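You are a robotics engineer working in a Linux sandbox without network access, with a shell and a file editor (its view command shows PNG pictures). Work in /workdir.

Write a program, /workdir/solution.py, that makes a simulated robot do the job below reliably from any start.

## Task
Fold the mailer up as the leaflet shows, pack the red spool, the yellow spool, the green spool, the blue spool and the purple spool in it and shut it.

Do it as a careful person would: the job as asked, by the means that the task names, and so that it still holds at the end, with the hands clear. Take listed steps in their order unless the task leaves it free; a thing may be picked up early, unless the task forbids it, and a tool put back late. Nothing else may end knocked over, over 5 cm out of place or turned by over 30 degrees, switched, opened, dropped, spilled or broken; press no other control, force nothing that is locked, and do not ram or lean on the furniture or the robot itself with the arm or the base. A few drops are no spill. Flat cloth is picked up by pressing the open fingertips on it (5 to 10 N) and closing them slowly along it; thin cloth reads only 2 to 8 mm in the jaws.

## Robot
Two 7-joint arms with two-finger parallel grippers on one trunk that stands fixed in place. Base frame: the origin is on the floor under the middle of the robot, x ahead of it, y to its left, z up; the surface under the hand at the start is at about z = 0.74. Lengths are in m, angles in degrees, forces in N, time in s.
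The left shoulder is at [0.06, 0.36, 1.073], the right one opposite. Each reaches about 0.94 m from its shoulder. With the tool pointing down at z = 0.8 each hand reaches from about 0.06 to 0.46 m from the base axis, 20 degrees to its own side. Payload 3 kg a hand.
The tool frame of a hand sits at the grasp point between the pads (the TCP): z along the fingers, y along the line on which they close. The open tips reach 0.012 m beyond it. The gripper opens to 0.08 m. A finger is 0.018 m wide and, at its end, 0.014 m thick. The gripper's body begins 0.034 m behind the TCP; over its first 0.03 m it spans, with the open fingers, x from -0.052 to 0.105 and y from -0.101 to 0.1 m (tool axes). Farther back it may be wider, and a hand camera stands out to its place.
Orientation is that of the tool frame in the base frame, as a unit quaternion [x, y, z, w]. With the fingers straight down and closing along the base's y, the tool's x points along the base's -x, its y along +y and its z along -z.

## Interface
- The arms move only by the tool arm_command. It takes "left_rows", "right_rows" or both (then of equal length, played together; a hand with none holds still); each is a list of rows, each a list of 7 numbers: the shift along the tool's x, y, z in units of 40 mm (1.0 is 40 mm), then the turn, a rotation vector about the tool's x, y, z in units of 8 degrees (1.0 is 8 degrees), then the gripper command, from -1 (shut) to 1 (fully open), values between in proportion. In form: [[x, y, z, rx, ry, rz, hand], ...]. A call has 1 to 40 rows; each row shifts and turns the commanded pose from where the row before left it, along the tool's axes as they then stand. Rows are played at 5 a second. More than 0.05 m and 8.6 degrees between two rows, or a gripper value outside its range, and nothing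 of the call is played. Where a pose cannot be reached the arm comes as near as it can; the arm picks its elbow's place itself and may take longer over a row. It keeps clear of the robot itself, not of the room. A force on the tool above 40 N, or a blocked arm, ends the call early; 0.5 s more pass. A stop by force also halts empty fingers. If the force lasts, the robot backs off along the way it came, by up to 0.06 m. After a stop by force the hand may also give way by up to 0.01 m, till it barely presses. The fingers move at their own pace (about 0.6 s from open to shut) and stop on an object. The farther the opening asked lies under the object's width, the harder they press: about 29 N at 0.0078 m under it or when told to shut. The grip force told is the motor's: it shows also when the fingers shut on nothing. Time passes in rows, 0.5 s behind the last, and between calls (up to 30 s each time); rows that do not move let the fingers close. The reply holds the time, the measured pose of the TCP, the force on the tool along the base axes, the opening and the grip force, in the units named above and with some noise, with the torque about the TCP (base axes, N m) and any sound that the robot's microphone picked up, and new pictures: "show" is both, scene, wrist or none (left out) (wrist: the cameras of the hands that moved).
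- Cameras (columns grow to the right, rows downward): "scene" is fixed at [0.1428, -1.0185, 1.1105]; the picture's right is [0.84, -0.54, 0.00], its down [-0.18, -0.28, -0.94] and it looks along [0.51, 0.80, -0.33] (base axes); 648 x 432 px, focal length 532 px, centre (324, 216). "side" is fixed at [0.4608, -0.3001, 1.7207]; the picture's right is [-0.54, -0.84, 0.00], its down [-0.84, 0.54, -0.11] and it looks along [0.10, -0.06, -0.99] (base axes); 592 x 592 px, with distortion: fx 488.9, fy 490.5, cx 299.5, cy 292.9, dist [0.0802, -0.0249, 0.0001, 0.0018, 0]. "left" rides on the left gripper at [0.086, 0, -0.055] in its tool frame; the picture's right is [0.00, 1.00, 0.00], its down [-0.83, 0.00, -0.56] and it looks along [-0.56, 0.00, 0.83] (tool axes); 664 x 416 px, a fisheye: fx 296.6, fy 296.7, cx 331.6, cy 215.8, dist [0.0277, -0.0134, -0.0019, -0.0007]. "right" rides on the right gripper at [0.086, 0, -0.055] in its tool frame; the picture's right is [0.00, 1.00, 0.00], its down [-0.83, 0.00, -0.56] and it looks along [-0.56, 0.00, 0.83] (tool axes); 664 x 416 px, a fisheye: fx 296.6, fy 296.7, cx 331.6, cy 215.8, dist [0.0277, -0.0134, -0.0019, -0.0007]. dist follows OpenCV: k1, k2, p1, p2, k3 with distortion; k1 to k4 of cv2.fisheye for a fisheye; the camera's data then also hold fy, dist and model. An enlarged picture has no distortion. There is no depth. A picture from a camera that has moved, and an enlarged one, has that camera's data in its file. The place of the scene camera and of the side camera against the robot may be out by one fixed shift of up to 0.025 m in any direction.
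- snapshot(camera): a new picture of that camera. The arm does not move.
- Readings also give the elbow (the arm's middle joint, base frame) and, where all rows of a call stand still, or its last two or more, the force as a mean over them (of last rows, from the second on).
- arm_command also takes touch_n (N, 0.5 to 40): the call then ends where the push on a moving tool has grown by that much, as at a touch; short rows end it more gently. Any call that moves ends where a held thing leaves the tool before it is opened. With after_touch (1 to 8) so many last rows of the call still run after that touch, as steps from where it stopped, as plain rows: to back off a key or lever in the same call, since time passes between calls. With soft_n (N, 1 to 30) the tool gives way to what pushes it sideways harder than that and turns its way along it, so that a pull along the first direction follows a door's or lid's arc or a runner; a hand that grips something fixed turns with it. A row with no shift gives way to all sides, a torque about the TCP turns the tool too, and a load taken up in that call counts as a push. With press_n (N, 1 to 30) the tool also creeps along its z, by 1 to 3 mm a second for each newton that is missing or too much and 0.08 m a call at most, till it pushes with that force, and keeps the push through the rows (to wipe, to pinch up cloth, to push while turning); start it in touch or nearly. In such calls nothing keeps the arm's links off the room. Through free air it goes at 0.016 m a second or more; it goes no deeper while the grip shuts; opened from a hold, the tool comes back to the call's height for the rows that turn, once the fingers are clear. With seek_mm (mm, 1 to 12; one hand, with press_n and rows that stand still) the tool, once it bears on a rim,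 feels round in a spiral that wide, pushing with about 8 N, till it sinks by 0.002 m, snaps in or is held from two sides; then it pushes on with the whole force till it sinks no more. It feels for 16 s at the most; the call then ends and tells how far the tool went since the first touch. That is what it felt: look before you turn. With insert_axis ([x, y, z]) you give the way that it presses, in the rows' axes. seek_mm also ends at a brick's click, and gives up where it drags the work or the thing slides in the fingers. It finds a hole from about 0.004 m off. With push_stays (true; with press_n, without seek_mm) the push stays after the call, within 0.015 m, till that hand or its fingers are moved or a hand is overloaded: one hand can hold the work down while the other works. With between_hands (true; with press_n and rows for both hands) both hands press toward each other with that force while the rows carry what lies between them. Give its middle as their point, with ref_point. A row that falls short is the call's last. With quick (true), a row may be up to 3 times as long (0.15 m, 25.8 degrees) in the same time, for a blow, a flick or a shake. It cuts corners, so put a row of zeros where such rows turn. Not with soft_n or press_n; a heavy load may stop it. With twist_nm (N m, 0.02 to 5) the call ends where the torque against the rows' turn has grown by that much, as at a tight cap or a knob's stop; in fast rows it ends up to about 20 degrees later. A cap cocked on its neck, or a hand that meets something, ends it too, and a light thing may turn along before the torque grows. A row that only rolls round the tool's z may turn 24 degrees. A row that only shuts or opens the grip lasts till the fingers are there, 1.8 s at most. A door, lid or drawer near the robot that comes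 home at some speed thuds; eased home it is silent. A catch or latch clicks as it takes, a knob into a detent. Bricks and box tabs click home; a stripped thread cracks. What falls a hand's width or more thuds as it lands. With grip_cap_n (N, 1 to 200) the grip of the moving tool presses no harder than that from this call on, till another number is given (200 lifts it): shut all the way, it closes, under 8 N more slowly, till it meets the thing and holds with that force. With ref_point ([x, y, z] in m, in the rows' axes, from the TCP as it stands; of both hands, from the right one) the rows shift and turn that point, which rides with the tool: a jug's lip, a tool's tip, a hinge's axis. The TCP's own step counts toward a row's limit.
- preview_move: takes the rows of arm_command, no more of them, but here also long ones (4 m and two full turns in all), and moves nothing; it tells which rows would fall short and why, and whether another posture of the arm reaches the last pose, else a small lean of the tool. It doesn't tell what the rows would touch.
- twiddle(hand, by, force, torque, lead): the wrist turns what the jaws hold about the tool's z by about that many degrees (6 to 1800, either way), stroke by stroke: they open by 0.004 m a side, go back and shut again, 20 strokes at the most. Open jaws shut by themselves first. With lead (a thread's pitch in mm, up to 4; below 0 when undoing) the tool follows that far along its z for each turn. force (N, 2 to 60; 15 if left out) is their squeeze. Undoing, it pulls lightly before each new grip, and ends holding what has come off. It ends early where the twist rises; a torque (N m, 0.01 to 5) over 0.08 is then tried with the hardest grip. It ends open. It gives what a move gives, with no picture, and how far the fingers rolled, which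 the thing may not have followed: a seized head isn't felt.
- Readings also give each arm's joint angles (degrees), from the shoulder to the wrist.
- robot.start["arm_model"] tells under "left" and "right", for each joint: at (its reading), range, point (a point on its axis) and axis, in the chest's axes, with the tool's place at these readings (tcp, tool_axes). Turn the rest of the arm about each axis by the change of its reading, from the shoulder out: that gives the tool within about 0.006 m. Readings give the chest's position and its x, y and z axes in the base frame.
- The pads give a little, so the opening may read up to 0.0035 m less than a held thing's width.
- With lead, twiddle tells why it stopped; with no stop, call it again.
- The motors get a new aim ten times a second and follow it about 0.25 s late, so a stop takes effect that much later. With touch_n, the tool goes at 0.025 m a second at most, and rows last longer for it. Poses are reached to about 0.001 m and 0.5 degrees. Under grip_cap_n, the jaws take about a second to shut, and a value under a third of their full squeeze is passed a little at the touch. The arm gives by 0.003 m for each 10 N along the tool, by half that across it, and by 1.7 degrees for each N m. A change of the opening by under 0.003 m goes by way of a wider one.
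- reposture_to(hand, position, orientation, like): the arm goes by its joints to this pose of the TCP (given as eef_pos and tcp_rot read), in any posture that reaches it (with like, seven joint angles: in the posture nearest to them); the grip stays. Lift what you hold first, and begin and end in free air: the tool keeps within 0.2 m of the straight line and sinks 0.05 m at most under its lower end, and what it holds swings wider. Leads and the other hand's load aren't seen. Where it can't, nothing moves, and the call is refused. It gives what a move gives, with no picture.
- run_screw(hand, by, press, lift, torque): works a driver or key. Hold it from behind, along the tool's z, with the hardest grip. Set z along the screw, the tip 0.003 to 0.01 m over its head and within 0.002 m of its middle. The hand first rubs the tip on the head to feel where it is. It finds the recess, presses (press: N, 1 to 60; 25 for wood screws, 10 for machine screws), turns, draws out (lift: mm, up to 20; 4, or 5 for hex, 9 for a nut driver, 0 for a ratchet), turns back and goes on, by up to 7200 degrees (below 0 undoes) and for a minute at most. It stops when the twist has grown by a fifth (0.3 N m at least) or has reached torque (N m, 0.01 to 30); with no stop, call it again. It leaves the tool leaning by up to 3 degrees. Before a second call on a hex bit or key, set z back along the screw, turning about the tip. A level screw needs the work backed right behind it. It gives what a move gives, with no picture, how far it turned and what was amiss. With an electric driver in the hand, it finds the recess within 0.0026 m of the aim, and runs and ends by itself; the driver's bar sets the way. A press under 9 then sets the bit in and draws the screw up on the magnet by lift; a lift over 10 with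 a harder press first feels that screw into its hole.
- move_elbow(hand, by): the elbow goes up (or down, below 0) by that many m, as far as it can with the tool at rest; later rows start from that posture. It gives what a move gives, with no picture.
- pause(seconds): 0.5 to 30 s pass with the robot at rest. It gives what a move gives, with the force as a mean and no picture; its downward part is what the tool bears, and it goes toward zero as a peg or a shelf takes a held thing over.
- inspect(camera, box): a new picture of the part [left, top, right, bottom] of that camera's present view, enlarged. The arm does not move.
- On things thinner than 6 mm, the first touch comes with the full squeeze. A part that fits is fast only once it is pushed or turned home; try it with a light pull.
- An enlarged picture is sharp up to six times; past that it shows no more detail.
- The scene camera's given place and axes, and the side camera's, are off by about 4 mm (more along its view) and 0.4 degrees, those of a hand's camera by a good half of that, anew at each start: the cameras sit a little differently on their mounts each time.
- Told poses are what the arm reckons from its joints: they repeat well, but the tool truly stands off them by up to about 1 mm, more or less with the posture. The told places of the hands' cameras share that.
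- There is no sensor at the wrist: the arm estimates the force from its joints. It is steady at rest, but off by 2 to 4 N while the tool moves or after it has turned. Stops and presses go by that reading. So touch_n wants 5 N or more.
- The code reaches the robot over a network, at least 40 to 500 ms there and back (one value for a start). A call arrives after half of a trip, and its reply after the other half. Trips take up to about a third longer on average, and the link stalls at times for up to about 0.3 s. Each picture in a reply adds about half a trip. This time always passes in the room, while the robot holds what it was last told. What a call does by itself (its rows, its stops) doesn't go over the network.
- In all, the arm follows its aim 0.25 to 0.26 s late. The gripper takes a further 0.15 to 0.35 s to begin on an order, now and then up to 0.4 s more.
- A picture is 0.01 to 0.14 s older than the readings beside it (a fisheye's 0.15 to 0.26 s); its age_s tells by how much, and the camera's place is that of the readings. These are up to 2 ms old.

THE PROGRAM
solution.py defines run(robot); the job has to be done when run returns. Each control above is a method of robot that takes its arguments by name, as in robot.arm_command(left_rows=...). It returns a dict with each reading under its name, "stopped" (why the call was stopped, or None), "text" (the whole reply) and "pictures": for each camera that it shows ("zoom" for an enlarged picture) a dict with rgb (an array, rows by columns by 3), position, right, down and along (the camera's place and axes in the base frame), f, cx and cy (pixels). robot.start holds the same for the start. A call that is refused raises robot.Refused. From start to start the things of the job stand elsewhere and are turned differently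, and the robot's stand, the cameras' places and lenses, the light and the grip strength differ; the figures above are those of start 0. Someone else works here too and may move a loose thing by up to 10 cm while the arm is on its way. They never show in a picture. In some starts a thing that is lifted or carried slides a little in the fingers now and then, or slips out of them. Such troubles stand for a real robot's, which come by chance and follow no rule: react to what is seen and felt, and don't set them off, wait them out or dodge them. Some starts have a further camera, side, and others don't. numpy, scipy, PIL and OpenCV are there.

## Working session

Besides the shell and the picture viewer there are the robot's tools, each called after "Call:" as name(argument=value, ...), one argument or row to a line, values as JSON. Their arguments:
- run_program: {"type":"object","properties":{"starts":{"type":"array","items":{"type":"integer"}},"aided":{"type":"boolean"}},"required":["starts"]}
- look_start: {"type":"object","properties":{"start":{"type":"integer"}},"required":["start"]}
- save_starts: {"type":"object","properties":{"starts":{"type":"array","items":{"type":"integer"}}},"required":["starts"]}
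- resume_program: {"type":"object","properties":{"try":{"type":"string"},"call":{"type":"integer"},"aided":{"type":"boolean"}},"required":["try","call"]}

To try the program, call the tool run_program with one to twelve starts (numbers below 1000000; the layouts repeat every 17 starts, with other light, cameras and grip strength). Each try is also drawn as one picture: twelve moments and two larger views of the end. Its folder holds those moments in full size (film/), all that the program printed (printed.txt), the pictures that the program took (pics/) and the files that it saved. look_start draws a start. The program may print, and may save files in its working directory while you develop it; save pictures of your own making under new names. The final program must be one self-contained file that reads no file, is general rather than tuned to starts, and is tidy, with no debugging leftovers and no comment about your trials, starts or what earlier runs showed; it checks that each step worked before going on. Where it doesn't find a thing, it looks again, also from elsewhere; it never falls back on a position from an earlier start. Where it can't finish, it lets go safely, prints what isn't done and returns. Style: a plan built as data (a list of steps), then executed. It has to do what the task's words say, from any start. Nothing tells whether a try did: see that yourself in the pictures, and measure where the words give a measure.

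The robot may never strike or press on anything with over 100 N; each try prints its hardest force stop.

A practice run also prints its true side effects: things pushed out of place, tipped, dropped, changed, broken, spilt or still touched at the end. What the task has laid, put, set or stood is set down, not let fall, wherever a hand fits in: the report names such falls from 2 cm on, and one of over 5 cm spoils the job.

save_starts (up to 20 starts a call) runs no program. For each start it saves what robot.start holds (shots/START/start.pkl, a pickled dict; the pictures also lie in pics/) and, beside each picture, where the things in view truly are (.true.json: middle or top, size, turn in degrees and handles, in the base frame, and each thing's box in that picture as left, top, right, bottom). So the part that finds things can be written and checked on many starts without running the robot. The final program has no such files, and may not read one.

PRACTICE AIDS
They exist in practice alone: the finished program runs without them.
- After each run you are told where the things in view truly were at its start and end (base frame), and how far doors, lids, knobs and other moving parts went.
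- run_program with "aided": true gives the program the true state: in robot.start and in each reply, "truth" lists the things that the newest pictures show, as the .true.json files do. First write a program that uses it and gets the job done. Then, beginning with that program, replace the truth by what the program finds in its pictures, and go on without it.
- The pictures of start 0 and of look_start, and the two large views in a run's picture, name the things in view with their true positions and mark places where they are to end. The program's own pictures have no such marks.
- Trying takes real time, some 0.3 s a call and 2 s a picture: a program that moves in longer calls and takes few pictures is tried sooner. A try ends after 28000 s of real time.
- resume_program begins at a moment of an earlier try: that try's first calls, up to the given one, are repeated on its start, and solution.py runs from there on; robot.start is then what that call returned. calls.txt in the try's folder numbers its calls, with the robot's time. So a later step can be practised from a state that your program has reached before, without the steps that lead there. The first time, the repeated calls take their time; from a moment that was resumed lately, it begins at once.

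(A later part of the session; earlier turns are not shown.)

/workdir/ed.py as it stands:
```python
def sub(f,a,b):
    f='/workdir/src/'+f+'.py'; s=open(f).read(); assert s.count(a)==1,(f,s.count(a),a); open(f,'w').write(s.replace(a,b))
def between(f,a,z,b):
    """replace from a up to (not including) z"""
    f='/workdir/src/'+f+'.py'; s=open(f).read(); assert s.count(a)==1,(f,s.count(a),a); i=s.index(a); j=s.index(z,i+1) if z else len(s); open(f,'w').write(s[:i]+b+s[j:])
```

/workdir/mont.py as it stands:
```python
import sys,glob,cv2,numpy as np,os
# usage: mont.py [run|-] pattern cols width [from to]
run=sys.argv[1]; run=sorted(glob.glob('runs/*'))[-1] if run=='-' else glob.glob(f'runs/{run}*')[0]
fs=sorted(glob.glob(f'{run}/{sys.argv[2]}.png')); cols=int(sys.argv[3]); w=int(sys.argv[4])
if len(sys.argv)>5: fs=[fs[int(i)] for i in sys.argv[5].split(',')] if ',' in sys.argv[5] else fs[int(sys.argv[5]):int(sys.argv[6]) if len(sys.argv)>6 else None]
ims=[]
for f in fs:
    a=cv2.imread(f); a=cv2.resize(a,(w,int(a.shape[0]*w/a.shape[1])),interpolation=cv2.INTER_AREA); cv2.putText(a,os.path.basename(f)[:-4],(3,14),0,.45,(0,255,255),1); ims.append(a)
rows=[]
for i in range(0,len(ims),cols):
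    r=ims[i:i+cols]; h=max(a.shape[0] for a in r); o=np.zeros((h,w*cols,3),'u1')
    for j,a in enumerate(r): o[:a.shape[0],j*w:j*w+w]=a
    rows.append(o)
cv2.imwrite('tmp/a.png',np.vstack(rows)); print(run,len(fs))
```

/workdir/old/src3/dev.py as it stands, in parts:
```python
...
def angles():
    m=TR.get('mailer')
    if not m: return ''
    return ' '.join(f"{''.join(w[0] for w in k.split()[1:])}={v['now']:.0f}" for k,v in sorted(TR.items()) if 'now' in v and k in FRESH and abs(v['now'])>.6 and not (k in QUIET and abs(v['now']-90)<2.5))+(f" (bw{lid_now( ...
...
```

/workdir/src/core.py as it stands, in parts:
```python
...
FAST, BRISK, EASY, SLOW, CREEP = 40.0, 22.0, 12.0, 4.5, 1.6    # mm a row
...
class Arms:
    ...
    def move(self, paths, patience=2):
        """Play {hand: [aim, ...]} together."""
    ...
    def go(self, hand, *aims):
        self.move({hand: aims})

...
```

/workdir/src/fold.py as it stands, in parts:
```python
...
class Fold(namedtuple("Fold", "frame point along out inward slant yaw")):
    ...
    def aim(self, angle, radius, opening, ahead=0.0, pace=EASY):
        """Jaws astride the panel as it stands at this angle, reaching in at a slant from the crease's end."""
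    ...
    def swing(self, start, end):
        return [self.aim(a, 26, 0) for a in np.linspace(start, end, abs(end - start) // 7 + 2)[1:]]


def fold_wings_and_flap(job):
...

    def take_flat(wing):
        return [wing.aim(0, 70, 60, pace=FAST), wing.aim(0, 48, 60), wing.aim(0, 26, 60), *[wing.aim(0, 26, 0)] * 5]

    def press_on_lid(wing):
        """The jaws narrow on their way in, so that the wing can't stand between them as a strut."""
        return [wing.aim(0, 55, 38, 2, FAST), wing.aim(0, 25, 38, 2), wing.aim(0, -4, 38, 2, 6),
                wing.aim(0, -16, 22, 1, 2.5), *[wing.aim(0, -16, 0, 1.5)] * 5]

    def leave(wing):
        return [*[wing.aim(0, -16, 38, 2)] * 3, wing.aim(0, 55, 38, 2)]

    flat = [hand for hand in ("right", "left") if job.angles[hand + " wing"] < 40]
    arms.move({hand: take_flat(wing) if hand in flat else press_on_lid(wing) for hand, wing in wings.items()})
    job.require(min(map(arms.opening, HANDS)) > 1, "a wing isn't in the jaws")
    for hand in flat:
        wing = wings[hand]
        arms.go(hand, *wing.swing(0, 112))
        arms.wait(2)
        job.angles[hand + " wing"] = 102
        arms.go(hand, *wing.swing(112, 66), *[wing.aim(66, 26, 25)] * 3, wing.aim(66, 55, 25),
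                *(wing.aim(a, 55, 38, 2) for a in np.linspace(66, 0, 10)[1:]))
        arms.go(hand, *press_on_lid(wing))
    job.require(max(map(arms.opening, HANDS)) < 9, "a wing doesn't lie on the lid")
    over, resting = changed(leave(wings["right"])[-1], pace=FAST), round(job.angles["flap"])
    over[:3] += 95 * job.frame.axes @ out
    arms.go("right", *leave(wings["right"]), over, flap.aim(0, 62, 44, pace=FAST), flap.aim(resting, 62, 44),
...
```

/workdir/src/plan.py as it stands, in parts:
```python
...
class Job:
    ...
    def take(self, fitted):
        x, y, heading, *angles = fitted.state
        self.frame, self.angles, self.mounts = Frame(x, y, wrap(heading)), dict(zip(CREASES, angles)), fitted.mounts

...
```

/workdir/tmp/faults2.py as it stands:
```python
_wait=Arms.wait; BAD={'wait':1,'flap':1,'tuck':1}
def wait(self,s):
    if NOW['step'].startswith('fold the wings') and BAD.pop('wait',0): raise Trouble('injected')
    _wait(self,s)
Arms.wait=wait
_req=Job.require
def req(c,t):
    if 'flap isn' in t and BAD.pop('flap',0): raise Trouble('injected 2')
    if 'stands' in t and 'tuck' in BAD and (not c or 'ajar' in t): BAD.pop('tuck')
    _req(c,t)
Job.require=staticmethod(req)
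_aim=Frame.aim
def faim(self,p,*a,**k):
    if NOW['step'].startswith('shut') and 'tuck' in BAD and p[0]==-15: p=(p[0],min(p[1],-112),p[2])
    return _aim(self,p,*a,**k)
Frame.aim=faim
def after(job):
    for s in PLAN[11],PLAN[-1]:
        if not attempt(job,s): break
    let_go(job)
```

```bash
cd /workdir && ./lg 075 | cut -c1-220 | head -50; ls runs/075_start140 runs/075_start140/film
```

```text
## fold the wings and the flap in 154 294
 .155 299s 485,-180,-3 bw44 l9 t0 | [-114 148 96] F[1 -4 -1] o2.5 g40 j38 | [113 148 97] F[4 1 1] o2.2 g40 j-18
 .156 305s 484,-180,-3 bw44 l8 rw111 t0 | [-113 149 96] F[3 -2 0] o2.5 g40 j38 | [78 129 113] F[-0 -0 1] o2.2 g40 j-49
TROUBLE Couldn't fold the wings and the flap in: injected [('fold_wings_and_flap', 932), ('wait', 1561)]
 .157 308s 485,-181,-2 bw44 l9 rw55 t0 | [-112 150 96] F[2 -3 -1] o2.5 g40 j38 | [53 107 185] F[0 -1 0] o40.3 g0 j-40
 .158 311s 486,-181,-2 bw44 l8 rw55 t0 | [-177 179 133] F[2 -3 -2] o40.6 g0 j37 | [53 106 185] F[1 0 0] o40.3 g0 j-40
 .159 314s 486,-181,-2 bw44 l8 rw55 t0 | [-177 178 133] F[1 -4 -0] o40.6 g0 j37 | [437 119 216] F[-1 -1 0] o70.4 g0 j2
 .160 317s 486,-181,-2 bw44 rw55 t0 | [-461 -3 215] F[-0 -2 0] o70.4 g0 j6 | [436 119 216] F[1 0 1] o70.4 g0 j2
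 .161 321s 486,-181,-2 wt85 iw94 bw44 l8 t0 | [-119 -69 288] F[1 -2 0] o80.0 g0 j-5 | [301 -75 290] F[0 -0 1] o80.0 g0 j2
 .164 325s 486,-181,-2 wt85 bw44 l8 rw55 t0 | [-106 110 291] F[-0 -3 -0] o80.0 g0 j-32 | [374 147 291] F[0 -1 2] o80.0 g0 j1
 look166 lrlr 0.89 err [0.9 1.3 -1 ] 487,-180,-3 bw43 l9 f6 ls95 rs93 rw58
 .167 339s 475,-153,0 bw37 l20 rw55 t8 | [-78 165 97] F[2 -3 4] o2.8 g40 j-8 | [106 156 95] F[3 1 3] o0.0 g31 j45
TROUBLE Couldn't fold the wings and the flap in: a wing isn't in the jaws [('fold_wings_and_flap', 928), ('req', 1568), ('require', 1274)]
 .168 341s 475,-153,0 bw37 l20 rw55 t7 | [-78 165 97] F[2 -2 4] o2.8 g40 j-8 | [172 180 132] F[2 0 4] o0.0 g31 j41
 .169 345s 474,-152,1 bw39 l6 rw55 t0 | [-137 201 131] F[2 -4 -1] o39.7 g0 j-6 | [177 179 132] F[1 -1 2] o0.0 g32 j41
 .170 348s 474,-152,1 bw39 l6 rw55 t0 | [-137 201 131] F[1 -5 1] o39.7 g0 j-6 | [470 108 215] F[1 -1 1] o70.1 g0 j2
 .171 351s 474,-152,1 bw39 rw55 t0 | [-432 33 213] F[-1 -2 -0] o69.8 g0 j-29 | [470 108 215] F[-1 -0 1] o70.1 g0 j2
 .172 354s 474,-152,1 wt85 iw94 bw40 l6 t0 | [-92 -52 289] F[-1 -2 -1] o79.7 g0 j3 | [326 -80 288] F[0 -0 4] o80.0 g0 j1
 .175 358s 474,-152,1 wt85 bw39 l6 rw55 t0 | [-70 128 290] F[-1 -4 2] o79.7 g0 j22 | [411 139 289] F[-0 1 1] o80.0 g0 j1
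 look177 lrlr 0.84 err [1.5 0.5 -0.5] 475,-152,1 bw39 l6 f4 ls94 rw58
 STOP stopped in row 11 (left hand): the force on the tool passed its limit at 40 N (the readings are from after the stop); the commande
 .178 368s 474,-152,1 bw40 l6 rw55 t0 | [-153 162 93] F[1 -1 -0] o59.8 g0 j93 | [147 157 92] F[2 1 3] o37.8 g0 j39
 .179 373s 466,-129,5 bw37 l20 rw55 t12 | [-80 178 94] F[-4 -2 14] o2.8 g40 j98 | [107 159 88] F[3 1 2] o0.0 g31 j43
TROUBLE Couldn't fold the wings and the flap in: a wing isn't in the jaws [('fold_wings_and_flap', 928), ('req', 1568), ('require', 1274)]
 .180 376s 466,-129,5 bw37 l20 rw55 t12 | [-80 178 94] F[-5 -2 13] o2.8 g40 j98 | [175 186 121] F[3 -1 1] o0.0 g31 j40
 .181 380s 464,-129,5 bw37 l6 rw55 t0 | [-140 213 120] F[1 -4 1] o39.7 g0 j96 | [175 188 121] F[2 1 3] o0.0 g31 j40
 .182 383s 464,-129,5 bw37 l6 rw55 t0 | [-139 213 119] F[0 -3 -1] o39.7 g0 j96 | [501 82 214] F[1 0 1] o70.1 g0 j2
 .183 386s 464,-129,5 bw37 l6 rw55 t0 | [-405 72 216] F[0 -2 -0] o69.8 g0 j57 | [501 82 214] F[1 -1 1] o70.1 g0 j2
 .184 389s 464,-129,5 wt85 iw94 bw37 l6 t0 | [-73 -37 290] F[1 -2 1] o79.7 g0 j67 | [344 -93 290] F[2 1 1] o80.0 g0 j2
 .187 393s 464,-129,5 wt85 bw37 l6 rw55 t0 | [-36 140 291] F[-1 -3 0] o79.7 g0 j63 | [443 118 291] F[0 -0 2] o80.0 g0 j1
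 look189 lrlr 0.90 err [1.7 0.8 0 ] 466,-128,5 wt87 bw37 l7 f5 ls93 rw59
 STOP stopped in row 11 (left hand): the force on the tool passed its limit at 40 N (the readings are from after the stop); the commande
 .190 403s 464,-129,5 bw37 l6 rw55 t0 | [-154 161 94] F[2 -1 1] o59.8 g0 j101 | [152 159 93] F[3 0 2] o38.4 g0 j36
 STOP stopped in row 8 (left hand): the force on the tool passed its limit at 40 N (the readings are from after the stop); the commanded
 .191 405s 464,-129,5 bw37 l6 rw55 t0 | [-152 161 93] F[2 -1 3] o59.8 g0 j101 | [154 159 95] F[2 0 2] o38.4 g0 j36
 STOP stopped in row 7 (left hand): the force on the tool passed its limit at 40 N (the readings are from after the stop); the commanded
 .192 407s 464,-129,5 bw37 l6 rw55 t0 | [-152 162 93] F[1 -2 -2] o59.8 g0 j101 | [155 160 95] F[2 -0 0] o38.4 g0 j36
TROUBLE Couldn't fold the wings and the flap in: stopped in row 7 (left hand): the force on the tool passed its limit at 40 N (the readings are from after the [('fold_wings_and_flap', 927), ('move', 170), ('play', 1546),
 .193 410s 464,-129,5 bw37 l6 rw55 t0 | [-152 161 93] F[1 -3 -2] o59.8 g0 j101 | [220 191 132] F[2 2 0] o40.6 g0 j34
 .194 413s 464,-129,5 bw37 l6 rw55 t0 | [-215 192 129] F[2 -3 -1] o79.7 g0 j97 | [220 191 132] F[1 1 2] o40.6 g0 j34
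 .195 416s 464,-129,5 bw37 l6 t0 | [-215 193 128] F[2 -2 -0] o79.7 g0 j97 | [500 81 218] F[-0 1 2] o70.4 g0 j1
 .196 419s 464,-129,5 bw37 l6 rw55 t0 | [-405 73 215] F[-1 -2 0] o69.8 g0 j67 | [500 82 218] F[1 -1 2] o70.4 g0 j1
runs/075_start140:
calls.txt
film
film.png
log.txt
looks.pkl
pics
printed.txt
solution.py

runs/075_start140/film:
00_0s.png
01_25s.png
02_42s.png
03_70s.png
04_92s.png
05_122s.png
06_146s.png
07_185s.png
08_232s.png
09_291s.png
10_345s.png
11_419s.png
```

```bash
cd /workdir && cat > tmp/e.py <<'EOF'
from ed import *
f='src/fold.py'
sub(f,'''    def take_flat(wing):
        return [wing.aim(0, 70, 60, pace=FAST), wing.aim(0, 48, 60), wing.aim(0, 26, 60), *[wing.aim(0, 26, 0)] * 5]
''','''    def take(wing, a):
        return [wing.aim(a, 70, 60, pace=FAST), wing.aim(a, 48, 60), wing.aim(a, 26, 60), *[wing.aim(a, 26, 0)] * 5]
''')
sub(f,'''    flat = [hand for hand in ("right", "left") if job.angles[hand + " wing"] < 40]
    arms.move({hand: take_flat(wing) if hand in flat else press_on_lid(wing) for hand, wing in wings.items()})
''','''    to_do = {hand: round(job.angles[hand + " wing"]) for hand in ("right", "left") if job.angles[hand + " wing"] < 80}
    arms.move({hand: take(wing, to_do[hand]) if hand in to_do else press_on_lid(wing) for hand, wing in wings.items()})
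''')
sub(f,'''    for hand in flat:
        wing = wings[hand]
        arms.go(hand, *wing.swing(0, 112))
''','''    for hand, resting in to_do.items():
        wing = wings[hand]
        arms.go(hand, *wing.swing(resting, 112))
''')
EOF
PYTHONPATH=. python3 tmp/e.py && ./rs 067_start140 'raise' 0 "$(cat tmp/faults2.py)"
```

```text
Traceback (most recent call last):
  File "/workdir/tmp/e.py", line 3, in <module>
    sub(f,'''    def take_flat(wing):
    ~~~^^^^^^^^^^^^^^^^^^^^^^^^^^^^^^
  File "/workdir/ed.py", line 2, in sub
    f='/workdir/src/'+f+'.py'; s=open(f).read(); assert s.count(a)==1,(f,s.count(a),a); open(f,'w').write(s.replace(a,b))
                                 ~~~~^^^
FileNotFoundError: [Errno 2] No such file or directory: '/workdir/src/src/fold.py.py'
```

```bash
cd /workdir && sed -i "s#f='src/fold.py'#f='fold'#" tmp/e.py && PYTHONPATH=. python3 tmp/e.py && ./rs 067_start140 'raise' 0 "$(cat tmp/faults2.py)"
```

```text
resume at call 154
```

Call:
resume_program(
  try="067_start140",
  call=154,
  aided=true,
)

```text
start 140: the program ran to its end; ended at 682 s after 144 calls; force stops 9, the hardest at 50 N; side effects: none; picture: runs/076_start140/film.png
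truly, at the start (base frame, m): mailer middle [0.587, -0.38, 0.741], turned -87.0 degrees; red spool middle [0.352, -0.516, 0.751], turned -60.0 degrees; mailer inside top [0.589, -0.38, 0.743], turned -87.0 degrees; yellow spool middle [0.621, -0.616, 0.751], turned -124.0 degrees; green spool middle [0.451, -0.551, 0.751], turned 124.0 degrees; blue spool middle [0.522, -0.064, 0.751], turned 173.0 degrees; purple spool middle [0.444, -0.237, 0.751], turned -148.0 degrees; mailer right front ear middle [0.502, -0.499, 0.741], turned to -0.0 degrees (shut 90.0, open 0.0); folded blue t-shirt middle [0.736, 0.066, 0.77], turned -89.0 degrees; mailer inner wall middle [0.447, -0.388, 0.741], turned to 0.0 degrees (shut 90.0, open 0.0); mailer wall top middle [0.472, -0.387, 0.741], turned to -0.0 degrees (shut 90.0, open 0.0); mailer front wall middle [0.498, -0.385, 0.741], turned to -0.0 degrees (shut 90.0, open 0.0); mailer right side middle [0.594, -0.494, 0.741], turned to 0.0 degrees (shut 90.0, open 0.0); folded yellow t-shirt middle [0.741, 0.072, 0.75], turned -91.0 degrees; mailer left side middle [0.58, -0.266, 0.741], turned to 0.0 degrees (shut 90.0, open 0.0); mailer left front ear middle [0.489, -0.271, 0.741], turned to -0.0 degrees (shut 90.0, open 0.0)
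truly, at the end (base frame, m): mailer middle [0.397, -0.185, 0.741], turned -121.0 degrees; red spool middle [0.352, -0.516, 0.751], turned -60.0 degrees; mailer inside top [0.399, -0.186, 0.743], turned -121.0 degrees; yellow spool middle [0.621, -0.616, 0.751], turned -124.0 degrees; green spool middle [0.451, -0.551, 0.751], turned 124.0 degrees; blue spool middle [0.535, 0.025, 0.751], turned 172.0 degrees; purple spool middle [0.426, 0.03, 0.751], turned -147.0 degrees; mailer left lid wing middle [0.489, -0.143, 0.832], turned to 103.4 degrees (shut 90.0, open 0.0); mailer left side middle [0.444, -0.107, 0.764], turned to 91.7 degrees (shut 90.0, open 0.0); mailer lid flap middle [0.428, -0.204, 0.899], turned to 50.6 degrees (shut 90.0, open 0.0); mailer wall top middle [0.343, -0.153, 0.787], turned to 85.1 degrees (shut 90.0, open 0.0); mailer front wall middle [0.34, -0.151, 0.764], turned to 89.4 degrees (shut 90.0, open 0.0); mailer inner wall middle [0.346, -0.155, 0.765], turned to 94.0 degrees (shut 90.0, open 0.0); mailer left back ear middle [0.486, -0.162, 0.763], turned to 88.4 degrees (shut 90.0, open 0.0); mailer lid middle [0.46, -0.223, 0.835], turned to 56.9 degrees (shut 90.0, open 0.0); mailer back wall middle [0.466, -0.227, 0.76], turned to 52.6 degrees (shut 90.0, open 0.0)
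truly, parts that move: mailer right front ear turns from 90 (shut) to 0 (open) degrees: -0 at the start, -0 to -0 on the way, -0 at the end; mailer inner wall turns from 90 (shut) to 0 (open) degrees: 0 at the start, 0 to 94 on the way, 94 at the end; mailer wall top turns from 90 (shut) to 0 (open) degrees: -0 at the start, -0 to 85.3 on the way, 85.1 at the end; mailer front wall turns from 90 (shut) to 0 (open) degrees: -0 at the start, -0 to 90.2 on the way, 89.4 at the end; mailer right side turns from 90 (shut) to 0 (open) degrees: 0 at the start, 0 to 91.8 on the way, 91.7 at the end; mailer left side turns from 90 (shut) to 0 (open) degrees: 0 at the start, 0 to 91.7 on the way, 91.7 at the end; mailer left front ear turns from 90 (shut) to 0 (open) degrees: -0 at the start, -0 to -0 on the way, -0 at the end; mailer right lid wing turns from 90 (shut) to 0 (open) degrees: -1.4 at the start, -1.4 to 172 on the way, 103.4 at the end
```

```bash
cd /workdir && ./lg 076 | cut -c1-200 | sed 's/(the readings are.*//' | grep -v 'o80.0 g0 j[-0-9]* | .*o80.0' | head -130; python3 mont.py 076_start140 'film/*' 4 400
```

```text
## fold the wings and the flap in 154 294
 .155 300s 485,-180,-3 bw44 l9 t0 | [-114 149 97] F[1 -3 -0] o2.5 g40 j38 | [113 149 97] F[4 0 2] o2.2 g40 j-18
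 .156 305s 484,-181,-3 bw44 l9 rw111 t0 | [-114 150 97] F[3 -2 0] o2.5 g40 j38 | [76 130 113] F[-1 -1 0] o2.2 g40 j-49
TROUBLE Couldn't fold the wings and the flap in: injected [('fold_wings_and_flap', 932), ('wait', 1561)]
 .157 308s 485,-181,-2 bw44 l9 rw55 t0 | [-112 150 97] F[2 -3 -0] o2.5 g40 j39 | [54 107 184] F[1 0 2] o40.3 g0 j-39
 .158 311s 485,-181,-2 bw44 l8 rw55 t0 | [-177 179 133] F[2 -3 -2] o40.6 g0 j37 | [54 107 184] F[0 1 0] o40.3 g0 j-39
 .159 314s 485,-181,-2 bw44 l8 rw55 t0 | [-177 179 133] F[1 -4 -0] o40.6 g0 j37 | [435 120 216] F[-0 -1 1] o70.4 g0 j2
 .160 317s 485,-181,-2 bw44 rw55 t0 | [-461 -2 215] F[-1 -2 -0] o70.4 g0 j5 | [435 120 216] F[1 0 1] o70.4 g0 j2
 look166 lrlr 0.91 err [0.9 0.6 -0.7] 486,-180,-3 bw43 l9 f2 ls94 lbe93 rs93 rw58
 .167 336s 485,-182,-2 bw43 l8 rw58 t0 | [-112 152 95] F[2 -3 -1] o2.5 g40 j-7 | [101 133 108] F[2 0 2] o2.5 g40 j54
 .168 338s 486,-180,-3 bw43 l8 rw111 t0 | [-113 150 95] F[1 -3 1] o2.5 g40 j-7 | [78 132 110] F[2 0 3] o2.5 g40 j3
 .169 341s 486,-180,-3 bw43 l8 rw112 t0 | [-114 150 95] F[-0 -3 1] o2.5 g40 j-7 | [77 132 110] F[2 0 5] o2.5 g41 j3
 .170 348s 486,-181,-3 bw43 l8 rw62 t0 | [-114 150 95] F[1 -4 2] o2.5 g40 j-7 | [140 149 96] F[2 0 1] o38.4 g0 j37
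 .171 353s 487,-179,-3 bw43 l9 rw172 t0 | [-113 150 95] F[-1 -2 2] o2.5 g40 j-7 | [72 147 96] F[6 -2 3] o4.3 g40 j40
 .172 358s 485,-181,-3 bw41 l10 lw112 rw172 t1 | [-81 132 111] F[-4 -0 2] o2.5 g40 j-18 | [69 149 96] F[5 -1 2] o4.3 g40 j40
 .173 360s 485,-181,-2 bw41 l10 lw112 rw172 t1 | [-78 134 111] F[-4 -1 3] o2.5 g40 j-18 | [72 147 96] F[5 0 2] o4.3 g40 j40
 .174 367s 486,-178,-4 bw40 l12 lw62 rw172 t1 | [-142 145 97] F[1 -3 -0] o38.4 g0 j-6 | [70 150 96] F[1 -0 4] o4.3 g40 j40
 .175 373s 487,-180,-3 bw43 l8 lw172 rw172 t0 | [-72 147 96] F[-2 -3 -0] o4.7 g40 j-6 | [71 147 96] F[5 1 3] o4.3 g40 j40
 .176 382s 487,-183,-2 bw43 l9 f2 lw172 rw104 t1 | [-71 147 96] F[1 -3 -0] o4.7 g40 j-6 | [47 190 149] F[-0 -0 2] o2.5 g40 j39
 .177 384s 487,-183,-2 bw43 l9 f2 lw172 rw104 t1 | [-71 147 96] F[1 -3 -1] o4.3 g40 j-6 | [47 190 149] F[-1 -1 2] o2.5 g40 j39
TROUBLE Couldn't fold the wings and the flap in: injected 2 [('fold_wings_and_flap', 942), ('req', 1566)]
 .178 387s 488,-184,-1 bw43 l9 lw172 rw104 t1 | [-69 147 97] F[0 -3 0] o4.3 g40 j-6 | [97 225 201] F[-2 -1 1] o39.7 g0 j38
 .179 390s 487,-189,-4 bw41 l8 lw104 rw104 t0 | [-148 172 133] F[2 -4 -1] o40.3 g0 j-5 | [80 230 201] F[0 0 -1] o39.7 g0 j38
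 .180 396s 487,-189,-4 bw41 l8 lw104 rw104 t0 | [-147 172 132] F[1 -2 -1] o40.3 g0 j-5 | [422 132 214] F[0 -1 1] o69.8 g0 j2
 .181 399s 487,-189,-4 bw40 l8 lw104 rw104 t0 | [-469 -20 214] F[-0 -1 -1] o70.4 g0 j-28 | [422 132 215] F[1 0 2] o69.8 g0 j2
 .182 403s 487,-189,-4 wt85 iw94 bw41 l8 lw104 t0 | [-124 -75 290] F[-0 -2 2] o80.0 g0 j3 | [295 -66 291] F[1 1 1] o79.7 g0 j1
 .185 406s 487,-189,-4 wt85 bw41 l8 lw104 rw104 t0 | [-117 106 290] F[-0 -2 -1] o80.0 g0 j22 | [361 159 290] F[1 0 2] o79.7 g0 j1
 look187 lrlr 0.76 err [1.7 0.6 -0.6] 489,-188,-5 bw41 l8 f2 ls95 lw108 rw23
 .188 420s 480,-201,-6 bw38 l7 lw167 rw110 t2 | [-87 159 92] F[1 -3 1] o2.2 g40 j103 | [94 155 98] F[1 -1 4] o0.0 g30 j50
TROUBLE Couldn't fold the wings and the flap in: a wing isn't in the jaws [('fold_wings_and_flap', 928), ('req', 1568), ('require', 1274)]
 .189 422s 481,-202,-6 bw39 l7 lw169 rw104 t1 | [-87 157 92] F[1 -4 0] o2.2 g40 j103 | [153 166 150] F[2 1 3] o0.0 g31 j46
 .190 425s 482,-202,-6 bw40 l7 lw104 rw104 t0 | [-154 185 127] F[2 -4 -1] o40.0 g0 j102 | [153 165 150] F[2 1 2] o0.0 g30 j46
 .191 428s 482,-202,-6 bw40 l7 lw104 rw104 t0 | [-154 185 127] F[2 -4 -0] o40.0 g0 j102 | [404 151 216] F[-0 -1 2] o70.1 g0 j2
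 .192 431s 482,-202,-6 bw40 l7 rw104 t0 | [-480 -34 214] F[0 -1 -1] o70.1 g0 j61 | [404 151 216] F[2 -1 1] o70.1 g0 j2
 look198 lrlr 0.88 err [1 0.7 -0.9] 483,-201,-7 bw39 l8 f3 ls94 lw107 rw106
 .199 454s 479,-198,-7 bw37 l10 lw172 rw172 t1 | [-68 159 90] F[3 -0 1] o5.0 g41 j108 | [74 159 90] F[2 -1 3] o4.0 g41 j46
 .200 464s 479,-201,-6 bw37 l10 f3 lw172 rw104 t0 | [-68 159 90] F[2 -3 1] o4.7 g40 j108 | [52 205 140] F[1 1 1] o2.2 g40 j46
 .201 465s 479,-201,-6 bw37 l10 f3 lw172 rw104 t0 | [-68 159 90] F[2 -3 1] o4.7 g40 j108 | [52 205 140] F[1 1 1] o2.2 g40 j46
 .202 469s 481,-204,-5 bw36 l11 f102 lw172 rw104 t0 | [-69 159 90] F[-1 -1 -1] o4.7 g40 j108 | [52 162 133] F[5 0 4] o2.2 g41 j142
 .203 471s 480,-202,-5 bw36 l11 f55 lw172 rw104 t1 | [-67 160 90] F[-3 -4 1] o4.7 g40 j108 | [54 181 146] F[4 0 1] o2.2 g40 j66
 .204 474s 482,-195,-7 bw37 l9 f56 lw104 rw104 t1 | [-135 156 90] F[3 -2 0] o37.8 g0 j105 | [54 182 146] F[1 -1 1] o2.2 g40 j67
 .205 477s 482,-195,-7 bw37 l8 f51 lw104 rw104 t0 | [-135 156 89] F[2 -3 -1] o37.8 g0 j105 | [54 171 193] F[0 1 2] o25.1 g0 j61
 .206 482s 482,-195,-7 bw37 l8 f51 lw104 rw104 t0 | [-164 71 214] F[-1 -2 1] o59.8 g0 j68 | [175 72 215] F[0 1 1] o60.1 g0 j-2
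 look208 lr 0.76 err [1.4 1 -0.7] 483,-194,-8 bw37 l9 f55 ls93 lw40 rbe93 rw105
## shut the lid 208 482
 .209 484s 482,-195,-7 bw37 l8 f51 lw104 rw104 t0 | [-170 74 215] F[1 -2 0] o59.8 g0 j68 | [170 69 214] F[-0 1 2] o60.1 g0 j-2
 look211 lr 0.77 err [1 1.1 -0.7] 483,-194,-8 bw37 l9 f55 ls93 lbe93 lw42 rw105
 .212 488s 482,-195,-7 wt85 iw94 bw37 l8 f51 rw104 t0 | [-111 -65 55] F[-1 -2 0] o79.7 g0 j95 | [30 227 215] F[2 1 2] o0.0 g31 j2
 .213 490s 482,-195,-7 wt85 iw94 bw37 l8 f51 rw104 t0 | [-110 -66 47] F[-2 -2 12] o79.4 g0 j97 | [30 227 215] F[2 1 1] o0.0 g31 j2
 .214 496s 482,-196,-8 wt85 bw91 l52 f51 lw103 rw103 t0 | [-109 -68 46] F[-3 -5 10] o79.7 g0 j97 | [17 44 81] F[1 3 4] o79.4 g0 j5
 .215 499s 480,-196,-8 wt85 iw94 bw90 l51 f51 rw103 t0 | [-16 -109 75] F[-2 -1 0] o75.6 g0 j70 | [16 46 81] F[0 -0 2] o79.7 g0 j5
 look216 l 0.94 err [-0.1 0.6 -0.7] 480,-195,-9 bw91 l50 f55 ls93 lw42 rs96 rw105
 .217 502s 474,-197,-9 wt85 iw94 bw90 l68 f51 rw103 t0 | [-16 -104 75] F[-1 -1 -0] o75.6 g0 j70 | [17 40 56] F[2 1 3] o79.7 g0 j6
 .218 505s 474,-197,-9 wt85 iw94 bw90 l67 f51 rw103 t0 | [-17 -115 60] F[0 -1 0] o75.6 g0 j72 | [17 41 56] F[2 -1 4] o79.7 g0 j6
 .219 506s 474,-197,-9 wt85 iw94 bw90 l77 f51 rw103 t0 | [-17 -115 52] F[-0 -2 0] o75.6 g0 j73 | [16 40 45] F[1 -1 4] o79.7 g0 j6
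 .220 507s 474,-197,-9 wt85 iw94 bw90 l77 f51 rw103 t0 | [-17 -107 60] F[0 -2 -2] o75.6 g0 j72 | [16 40 45] F[1 1 4] o79.7 g1 j6
 .221 508s 474,-197,-9 wt85 iw94 bw90 l85 f41 rw103 t0 | [-17 -107 60] F[0 -3 -2] o75.6 g0 j72 | [16 43 36] F[1 -1 6] o80.0 g1 j6
 .222 509s 474,-197,-9 wt85 iw94 bw87 l90 f20 rw103 t0 | [-17 -107 60] F[0 -3 -2] o75.6 g0 j72 | [16 45 33] F[4 -2 13] o80.0 g2 j6
 .223 513s 474,-197,-9 wt85 iw94 bw88 l90 f16 rw103 t0 | [-17 -107 60] F[0 -3 -2] o75.6 g0 j72 | [16 45 33] F[3 -2 12] o80.0 g2 j6
 .224 515s 445,-192,-15 wt85 iw94 bw65 l59 f35 lw103 rw103 t0 | [-8 -78 60] F[1 -2 -1] o75.6 g0 j72 | [9 81 102] F[3 -2 1] o79.7 g0 j5
 .225 517s 444,-193,-15 bw52 l52 f35 lw103 rw103 t0 | [-184 86 214] F[1 -1 0] o59.8 g0 j49 | [155 123 215] F[0 -0 1] o59.5 g0 j-1
 look227 lr 0.66 err [26.6 -6.2 -0.1] 471,-199,-15 fw101 bw91 l14 f94 ls93 lfe84 lw42 rs93 rfe97 rw105
TROUBLE Couldn't shut the lid: the lid stands ajar [('shut', 998), ('req', 1568), ('require', 1274)]
 .228 520s 444,-193,-15 bw52 l52 f35 lw103 rw103 t0 | [-184 86 214] F[1 -1 0] o59.8 g0 j49 | [154 123 214] F[0 -0 1] o59.5 g0 j-1
 .229 521s 444,-193,-15 bw52 l52 f35 lw103 rw103 t0 | [-184 86 214] F[1 -1 0] o59.8 g0 j49 | [155 123 214] F[1 -0 1] o59.5 g0 j-1
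 .230 524s 444,-193,-15 wt85 bw52 l52 f35 lw103 t0 | [-184 86 214] F[1 -2 -0] o59.8 g0 j49 | [375 251 215] F[1 0 2] o69.8 g0 j7
 .231 526s 444,-193,-15 bw52 l52 f35 lw103 rw103 t0 | [-471 -69 216] F[-0 -3 0] o69.8 g0 j44 | [374 252 215] F[1 -0 2] o69.8 g0 j7
 .232 530s 444,-193,-15 wt85 iw94 bw52 l52 f35 lw103 rw103 t0 | [-122 -57 290] F[1 -3 -0] o79.7 g0 j59 | [289 31 289] F[-0 1 -1] o79.7 g0 j-9
 .235 533s 444,-193,-15 wt85 bw52 l52 f35 lw103 rw103 t0 | [-150 122 291] F[0 -4 0] o79.7 g0 j52 | [308 265 290] F[0 1 0] o79.7 g0 j5
 look237 lrlr 0.48 err [21.7 -5.4 -0.7] 466,-198,-16 bw84 l22 f112 ls94 lw111 rs93 rw109
 .238 544s 444,-193,-15 bw52 l52 f35 lw103 rw103 t0 | [-169 95 215] F[-0 -3 1] o59.8 g0 j55 | [172 90 216] F[2 0 1] o59.5 g0 j-4
 look240 lr 0.77 err [4.1 0.1 -0.7] 448,-193,-16 fw85 bw64 l36 f112 ls94 lw111 rs93 rw109
 .241 548s 444,-193,-15 wt85 iw94 bw52 l52 f35 lw103 rw103 t0 | [-108 -64 56] F[0 -2 0] o79.7 g0 j106 | [28 119 216] F[1 -0 2] o0.0 g32 j6
 .242 549s 444,-193,-15 wt85 iw94 bw51 l52 f35 lw103 rw103 t0 | [-110 -63 48] F[-1 -2 17] o79.7 g0 j111 | [28 119 216] F[1 0 2] o0.0 g31 j6
 .243 554s 444,-194,-16 wt85 bw75 l67 f35 lbe114 lw134 rbe114 rw134 t0 | [-110 -65 48] F[-2 -4 16] o79.7 g0 j111 | [17 47 84] F[3 -1 8] o80.0 g0 j11
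 .244 557s 443,-194,-16 wt85 iw94 bw76 l68 f35 lw137 rbe112 rw137 t0 | [-18 -108 75] F[-0 -3 -2] o75.6 g0 j73 | [16 48 81] F[1 1 4] o80.0 g0 j11
 look245 l 0.89 err [0.2 0.8 -0.3] 443,-193,-16 bw91 l50 f112 ls96 lw111 rs95 rw109
 .246 560s 442,-195,-16 wt85 iw94 bw75 l81 f35 lw157 rbe100 rw157 t0 | [-19 -108 75] F[0 -2 -2] o75.6 g0 j73 | [17 40 64] F[4 7 18] o79.7 g0 j12
 .247 564s 442,-194,-16 wt85 iw94 bw72 l81 f62 lw156 rbe94 rw156 t0 | [-17 -60 55] F[-3 -17 -9] o76.0 g1 j75 | [17 43 65] F[2 17 18] o79.4 g0 j12
 STOP stopped in row 4 (right hand): the force on the tool passed its limit at 40 N 
 .248 565s 442,-194,-16 wt85 iw94 bw69 l86 f48 lw160 rbe93 rw160 t0 | [-17 -60 51] F[-1 -3 -0] o75.6 g0 j75 | [17 47 63] F[0 0 5] o80.0 g0 j12
 STOP stopped in row 6 (right hand): the force on the tool passed its limit at 41 N 
 .249 567s 442,-194,-16 wt85 iw94 bw68 l88 f43 lw162 rbe93 rw162 t0 | [-17 -61 51] F[-1 -4 -2] o76.0 g0 j75 | [18 48 62] F[2 1 5] o80.0 g0 j12
 STOP stopped in row 6 (right hand): the force on the tool passed its limit at 43 N 
 .250 569s 442,-194,-16 wt85 iw94 bw67 l89 f41 lw162 rw162 t0 | [-16 -60 51] F[-2 -3 -2] o75.6 g0 j75 | [17 49 61] F[1 1 6] o80.0 g0 j12
TROUBLE Couldn't shut the lid: stopped in row 6 (right hand): the force on the tool passed its limit at 43 N 
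 .251 572s 442,-193,-16 wt85 iw94 bw70 l70 f49 lw136 rw136 t0 | [-15 -60 51] F[-1 -3 -1] o75.6 g0 j75 | [12 80 133] F[2 -1 -1] o80.0 g0 j9
 .252 574s 442,-193,-16 wt85 iw94 bw57 l59 f47 lw104 rw104 t0 | [-16 -90 124] F[-0 -2 -1] o75.6 g0 j67 | [12 80 133] F[2 1 -0] o80.0 g0 j9
 .253 578s 442,-193,-16 wt85 iw94 bw52 l53 f47 lw104 rw103 t0 | [-16 -91 124] F[0 -2 -0] o75.6 g0 j67 | [369 260 215] F[0 -0 1] o70.1 g0 j7
 .254 582s 442,-193,-16 bw52 l53 f47 lw104 rw103 t0 | [-471 -74 216] F[0 -2 -1] o69.8 g0 j28 | [369 260 215] F[0 -0 1] o70.1 g0 j7
 .255 585s 442,-193,-16 wt85 iw94 bw52 l53 f47 lw104 rw103 t0 | [-122 -60 289] F[-1 -2 -0] o79.7 g0 j51 | [288 38 289] F[1 1 2] o80.0 g0 j-9
 .258 588s 442,-193,-16 wt85 bw52 l53 f47 lw104 rw103 t0 | [-151 121 291] F[-2 -2 1] o79.7 g0 j42 | [302 273 291] F[2 -2 1] o80.0 g0 j5
 look260 lrlr 0.83 err [0.3 0.7 -0.6] 442,-192,-17 bw53 l51 f49 ls97 lw113 rs95 rw106
 .261 598s 442,-193,-16 bw52 l53 f47 lw104 rw103 t0 | [-170 72 216] F[-1 -2 -0] o59.8 g0 j45 | [171 67 215] F[0 2 3] o60.1 g0 j-5
 look263 lr 0.86 err [2 0.4 -0.7] 444,-193,-17 fw87 bw58 l46 f44 ls96 lw121 rs96 rw108
 .264 601s 442,-193,-16 wt85 iw94 bw52 l53 f47 lw104 rw103 t0 | [-110 -65 56] F[-1 -2 -0] o79.7 g0 j107 | [29 113 216] F[2 0 3] o0.0 g30 j7
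 .265 602s 442,-193,-16 wt85 iw94 bw52 l53 f47 lw104 rw103 t0 | [-109 -64 48] F[-2 -4 16] o79.4 g0 j113 | [28 112 216] F[3 1 3] o0.0 g32 j7
 STOP stopped in row 22 (right hand): the force on the tool passed its limit at 49 N 
 .266 608s 431,-194,-21 wt85 bw64 l63 f46 lw104 rbe93 rw104 t0 | [-108 -65 49] F[0 -5 4] o79.7 g0 j115 | [13 73 101] F[4 2 8] o80.0 g1 j10
 STOP stopped in row 5 (right hand): the force on the tool passed its limit at 45 N 
 .267 609s 428,-194,-22 wt85 bw65 l63 f46 lw105 rbe97 rw105 t0 | [-107 -64 50] F[0 -3 3] o79.7 g0 j114 | [9 72 97] F[2 1 9] o80.0 g1 j10
 .268 611s 428,-194,-22 wt85 bw68 l62 f46 lbe104 lw106 rbe104 rw106 t0 | [-107 -63 50] F[-2 -8 27] o79.7 g0 j114 | [8 68 92] F[5 16 32] o80.0 g1 j11
 .269 614s 428,-193,-22 wt85 iw94 bw71 l62 f46 lw112 rbe115 rw112 t0 | [-11 -98 72] F[-1 -2 -1] o75.6 g0 j68 | [8 62 89] F[5 3 28] o80.0 g1 j11
 look270 l 0.79 err [1 0.1 -0.6] 429,-193,-23 bw91 l50 f44 lw121 rs96 rw108
 STOP stopped in row 7 (right hand): the force on the tool passed its limit at 41 N 
 .271 616s 416,-191,-23 wt85 iw94 bw74 l62 f46 lw121 rbe116 rw121 t0 | [-12 -86 72] F[1 -3 -1] o75.6 g0 j68 | [11 61 85] F[1 -1 2] o79.7 g0 j14
 .272 618s 413,-192,-23 wt85 iw94 bw77 l81 f47 lbe102 rbe102 rw158 t0 | [-14 -84 72] F[2 -3 0] o75.6 g0 j68 | [13 53 56] F[2 1 3] o79.7 g0 j14
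 .273 623s 422,-196,-23 wt85 iw94 bw78 l82 f102 lw160 rbe101 rw160 t0 | [-20 -52 60] F[0 -7 -3] o75.6 g0 j72 | [13 44 57] F[2 4 4] o79.7 g0 j14
 .274 624s 425,-197,-23 wt85 iw94 bw78 l91 f85 lbe98 rbe98 rw169 t0 | [-20 -58 52] F[1 -5 -0] o76.0 g0 j74 | [13 41 46] F[2 4 6] o80.0 g0 j15
 .275 625s 424,-197,-23 wt85 iw94 bw78 l91 f81 lbe99 rbe99 rw169 t0 | [-21 -98 59] F[1 -1 -1] o75.6 g0 j74 | [13 41 45] F[1 3 5] o80.0 g1 j15
 .276 627s 424,-197,-23 wt85 iw94 bw78 l95 f80 lbe97 rbe97 rw172 t0 | [-20 -98 60] F[0 -2 -1] o75.6 g0 j74 | [13 42 39] F[4 -4 18] o80.0 g2 j15
TROUBLE Couldn't shut the lid: the flap stands on the front wall [('shut', 993), ('req', 1568), ('require', 1274)]
 .277 629s 425,-197,-23 iw94 bw78 l95 f81 lbe98 lw172 rbe98 rw172 t0 | [-20 -130 134] F[-0 -1 -1] o75.6 g0 j64 | [13 41 38] F[2 -4 15] o80.0 g2 j15
 .278 632s 413,-188,-24 wt85 bw60 l62 f51 lw104 rw104 t0 | [-15 -115 133] F[0 -3 -1] o75.6 g0 j64 | [7 88 107] F[3 1 1] o79.7 g0 j12
 .279 636s 413,-187,-24 wt85 iw94 bw52 l57 f51 lw104 rw103 t0 | [-14 -115 133] F[0 -2 -1] o75.6 g0 j64 | [324 335 220] F[1 2 2] o69.8 g0 j7
 .280 639s 413,-187,-24 bw52 l57 f51 lw104 rw103 t0 | [-462 -111 214] F[-1 -3 -0] o69.8 g0 j19 | [324 335 220] F[1 2 1] o69.8 g0 j7
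 .281 642s 413,-187,-24 wt85 iw94 bw52 l57 f51 lw104 rw103 t0 | [-119 -44 289] F[1 -2 -1] o79.7 g0 j43 | [272 108 290] F[1 2 2] o79.7 g0 j-9
 .284 646s 413,-187,-24 bw52 l57 f51 lw104 rw103 t0 | [-174 127 291] F[-1 -3 1] o79.7 g0 j37 | [255 341 290] F[2 1 0] o79.7 g0 j5
 look286 lrlr 0.86 err [0.9 0.8 -0.7] 414,-186,-25 bw53 l57 f46 ls97 lw122 rs95 rw109
 .287 657s 413,-187,-24 bw52 l57 f51 lw104 rw103 t0 | [-170 73 216] F[-0 -3 2] o59.8 g0 j38 | [171 69 215] F[-1 1 1] o59.8 g0 j-6
 look289 lr 0.85 err [0.7 0.6 -0.6] 414,-186,-25 bw53 l57 f52 ls96 lw122 rs95 rw109
 .290 660s 413,-187,-24 wt85 iw94 bw52 l57 f51 lw104 rw103 t0 | [-109 -66 56] F[-1 -3 1] o79.7 g0 j128 | [28 104 216] F[2 -1 1] o0.0 g30 j9
 .291 662s 413,-188,-24 wt85 iw94 bw54 l57 f51 lw104 rw103 t0 | [-110 -67 46] F[-2 -3 19] o79.4 g0 j131 | [27 104 216] F[2 -0 2] o0.0 g31 j9
 STOP stopped in row 22 (right hand): the force on the tool passed its limit at 50 N 
 .292 667s 403,-187,-29 wt85 bw63 l64 f51 lw105 rbe98 rw105 t0 | [-108 -69 47] F[-0 -3 3] o79.7 g0 j132 | [12 71 101] F[4 2 7] o80.0 g0 j14
 STOP stopped in row 5 (right hand): the force on the tool passed its limit at 46 N 
 .293 668s 400,-185,-29 wt85 bw65 l63 f51 lw106 rbe102 rw106 t0 | [-107 -65 48] F[-1 -3 5] o79.7 g0 j132 | [10 73 99] F[-1 3 4] o80.0 g0 j15
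 STOP stopped in row 4 (right hand): the force on the tool passed its limit at 42 N 
 .294 670s 397,-185,-31 wt85 bw67 l63 f51 lbe106 lw107 rbe106 rw107 t0 | [-106 -67 50] F[-1 -4 6] o79.7 g0 j131 | [7 70 95] F[4 2 9] o80.0 g0 j15
TROUBLE Couldn't shut the lid: stopped in row 4 (right hand): the force on the tool passed its limit at 42 N 
runs/076_start140 12
```

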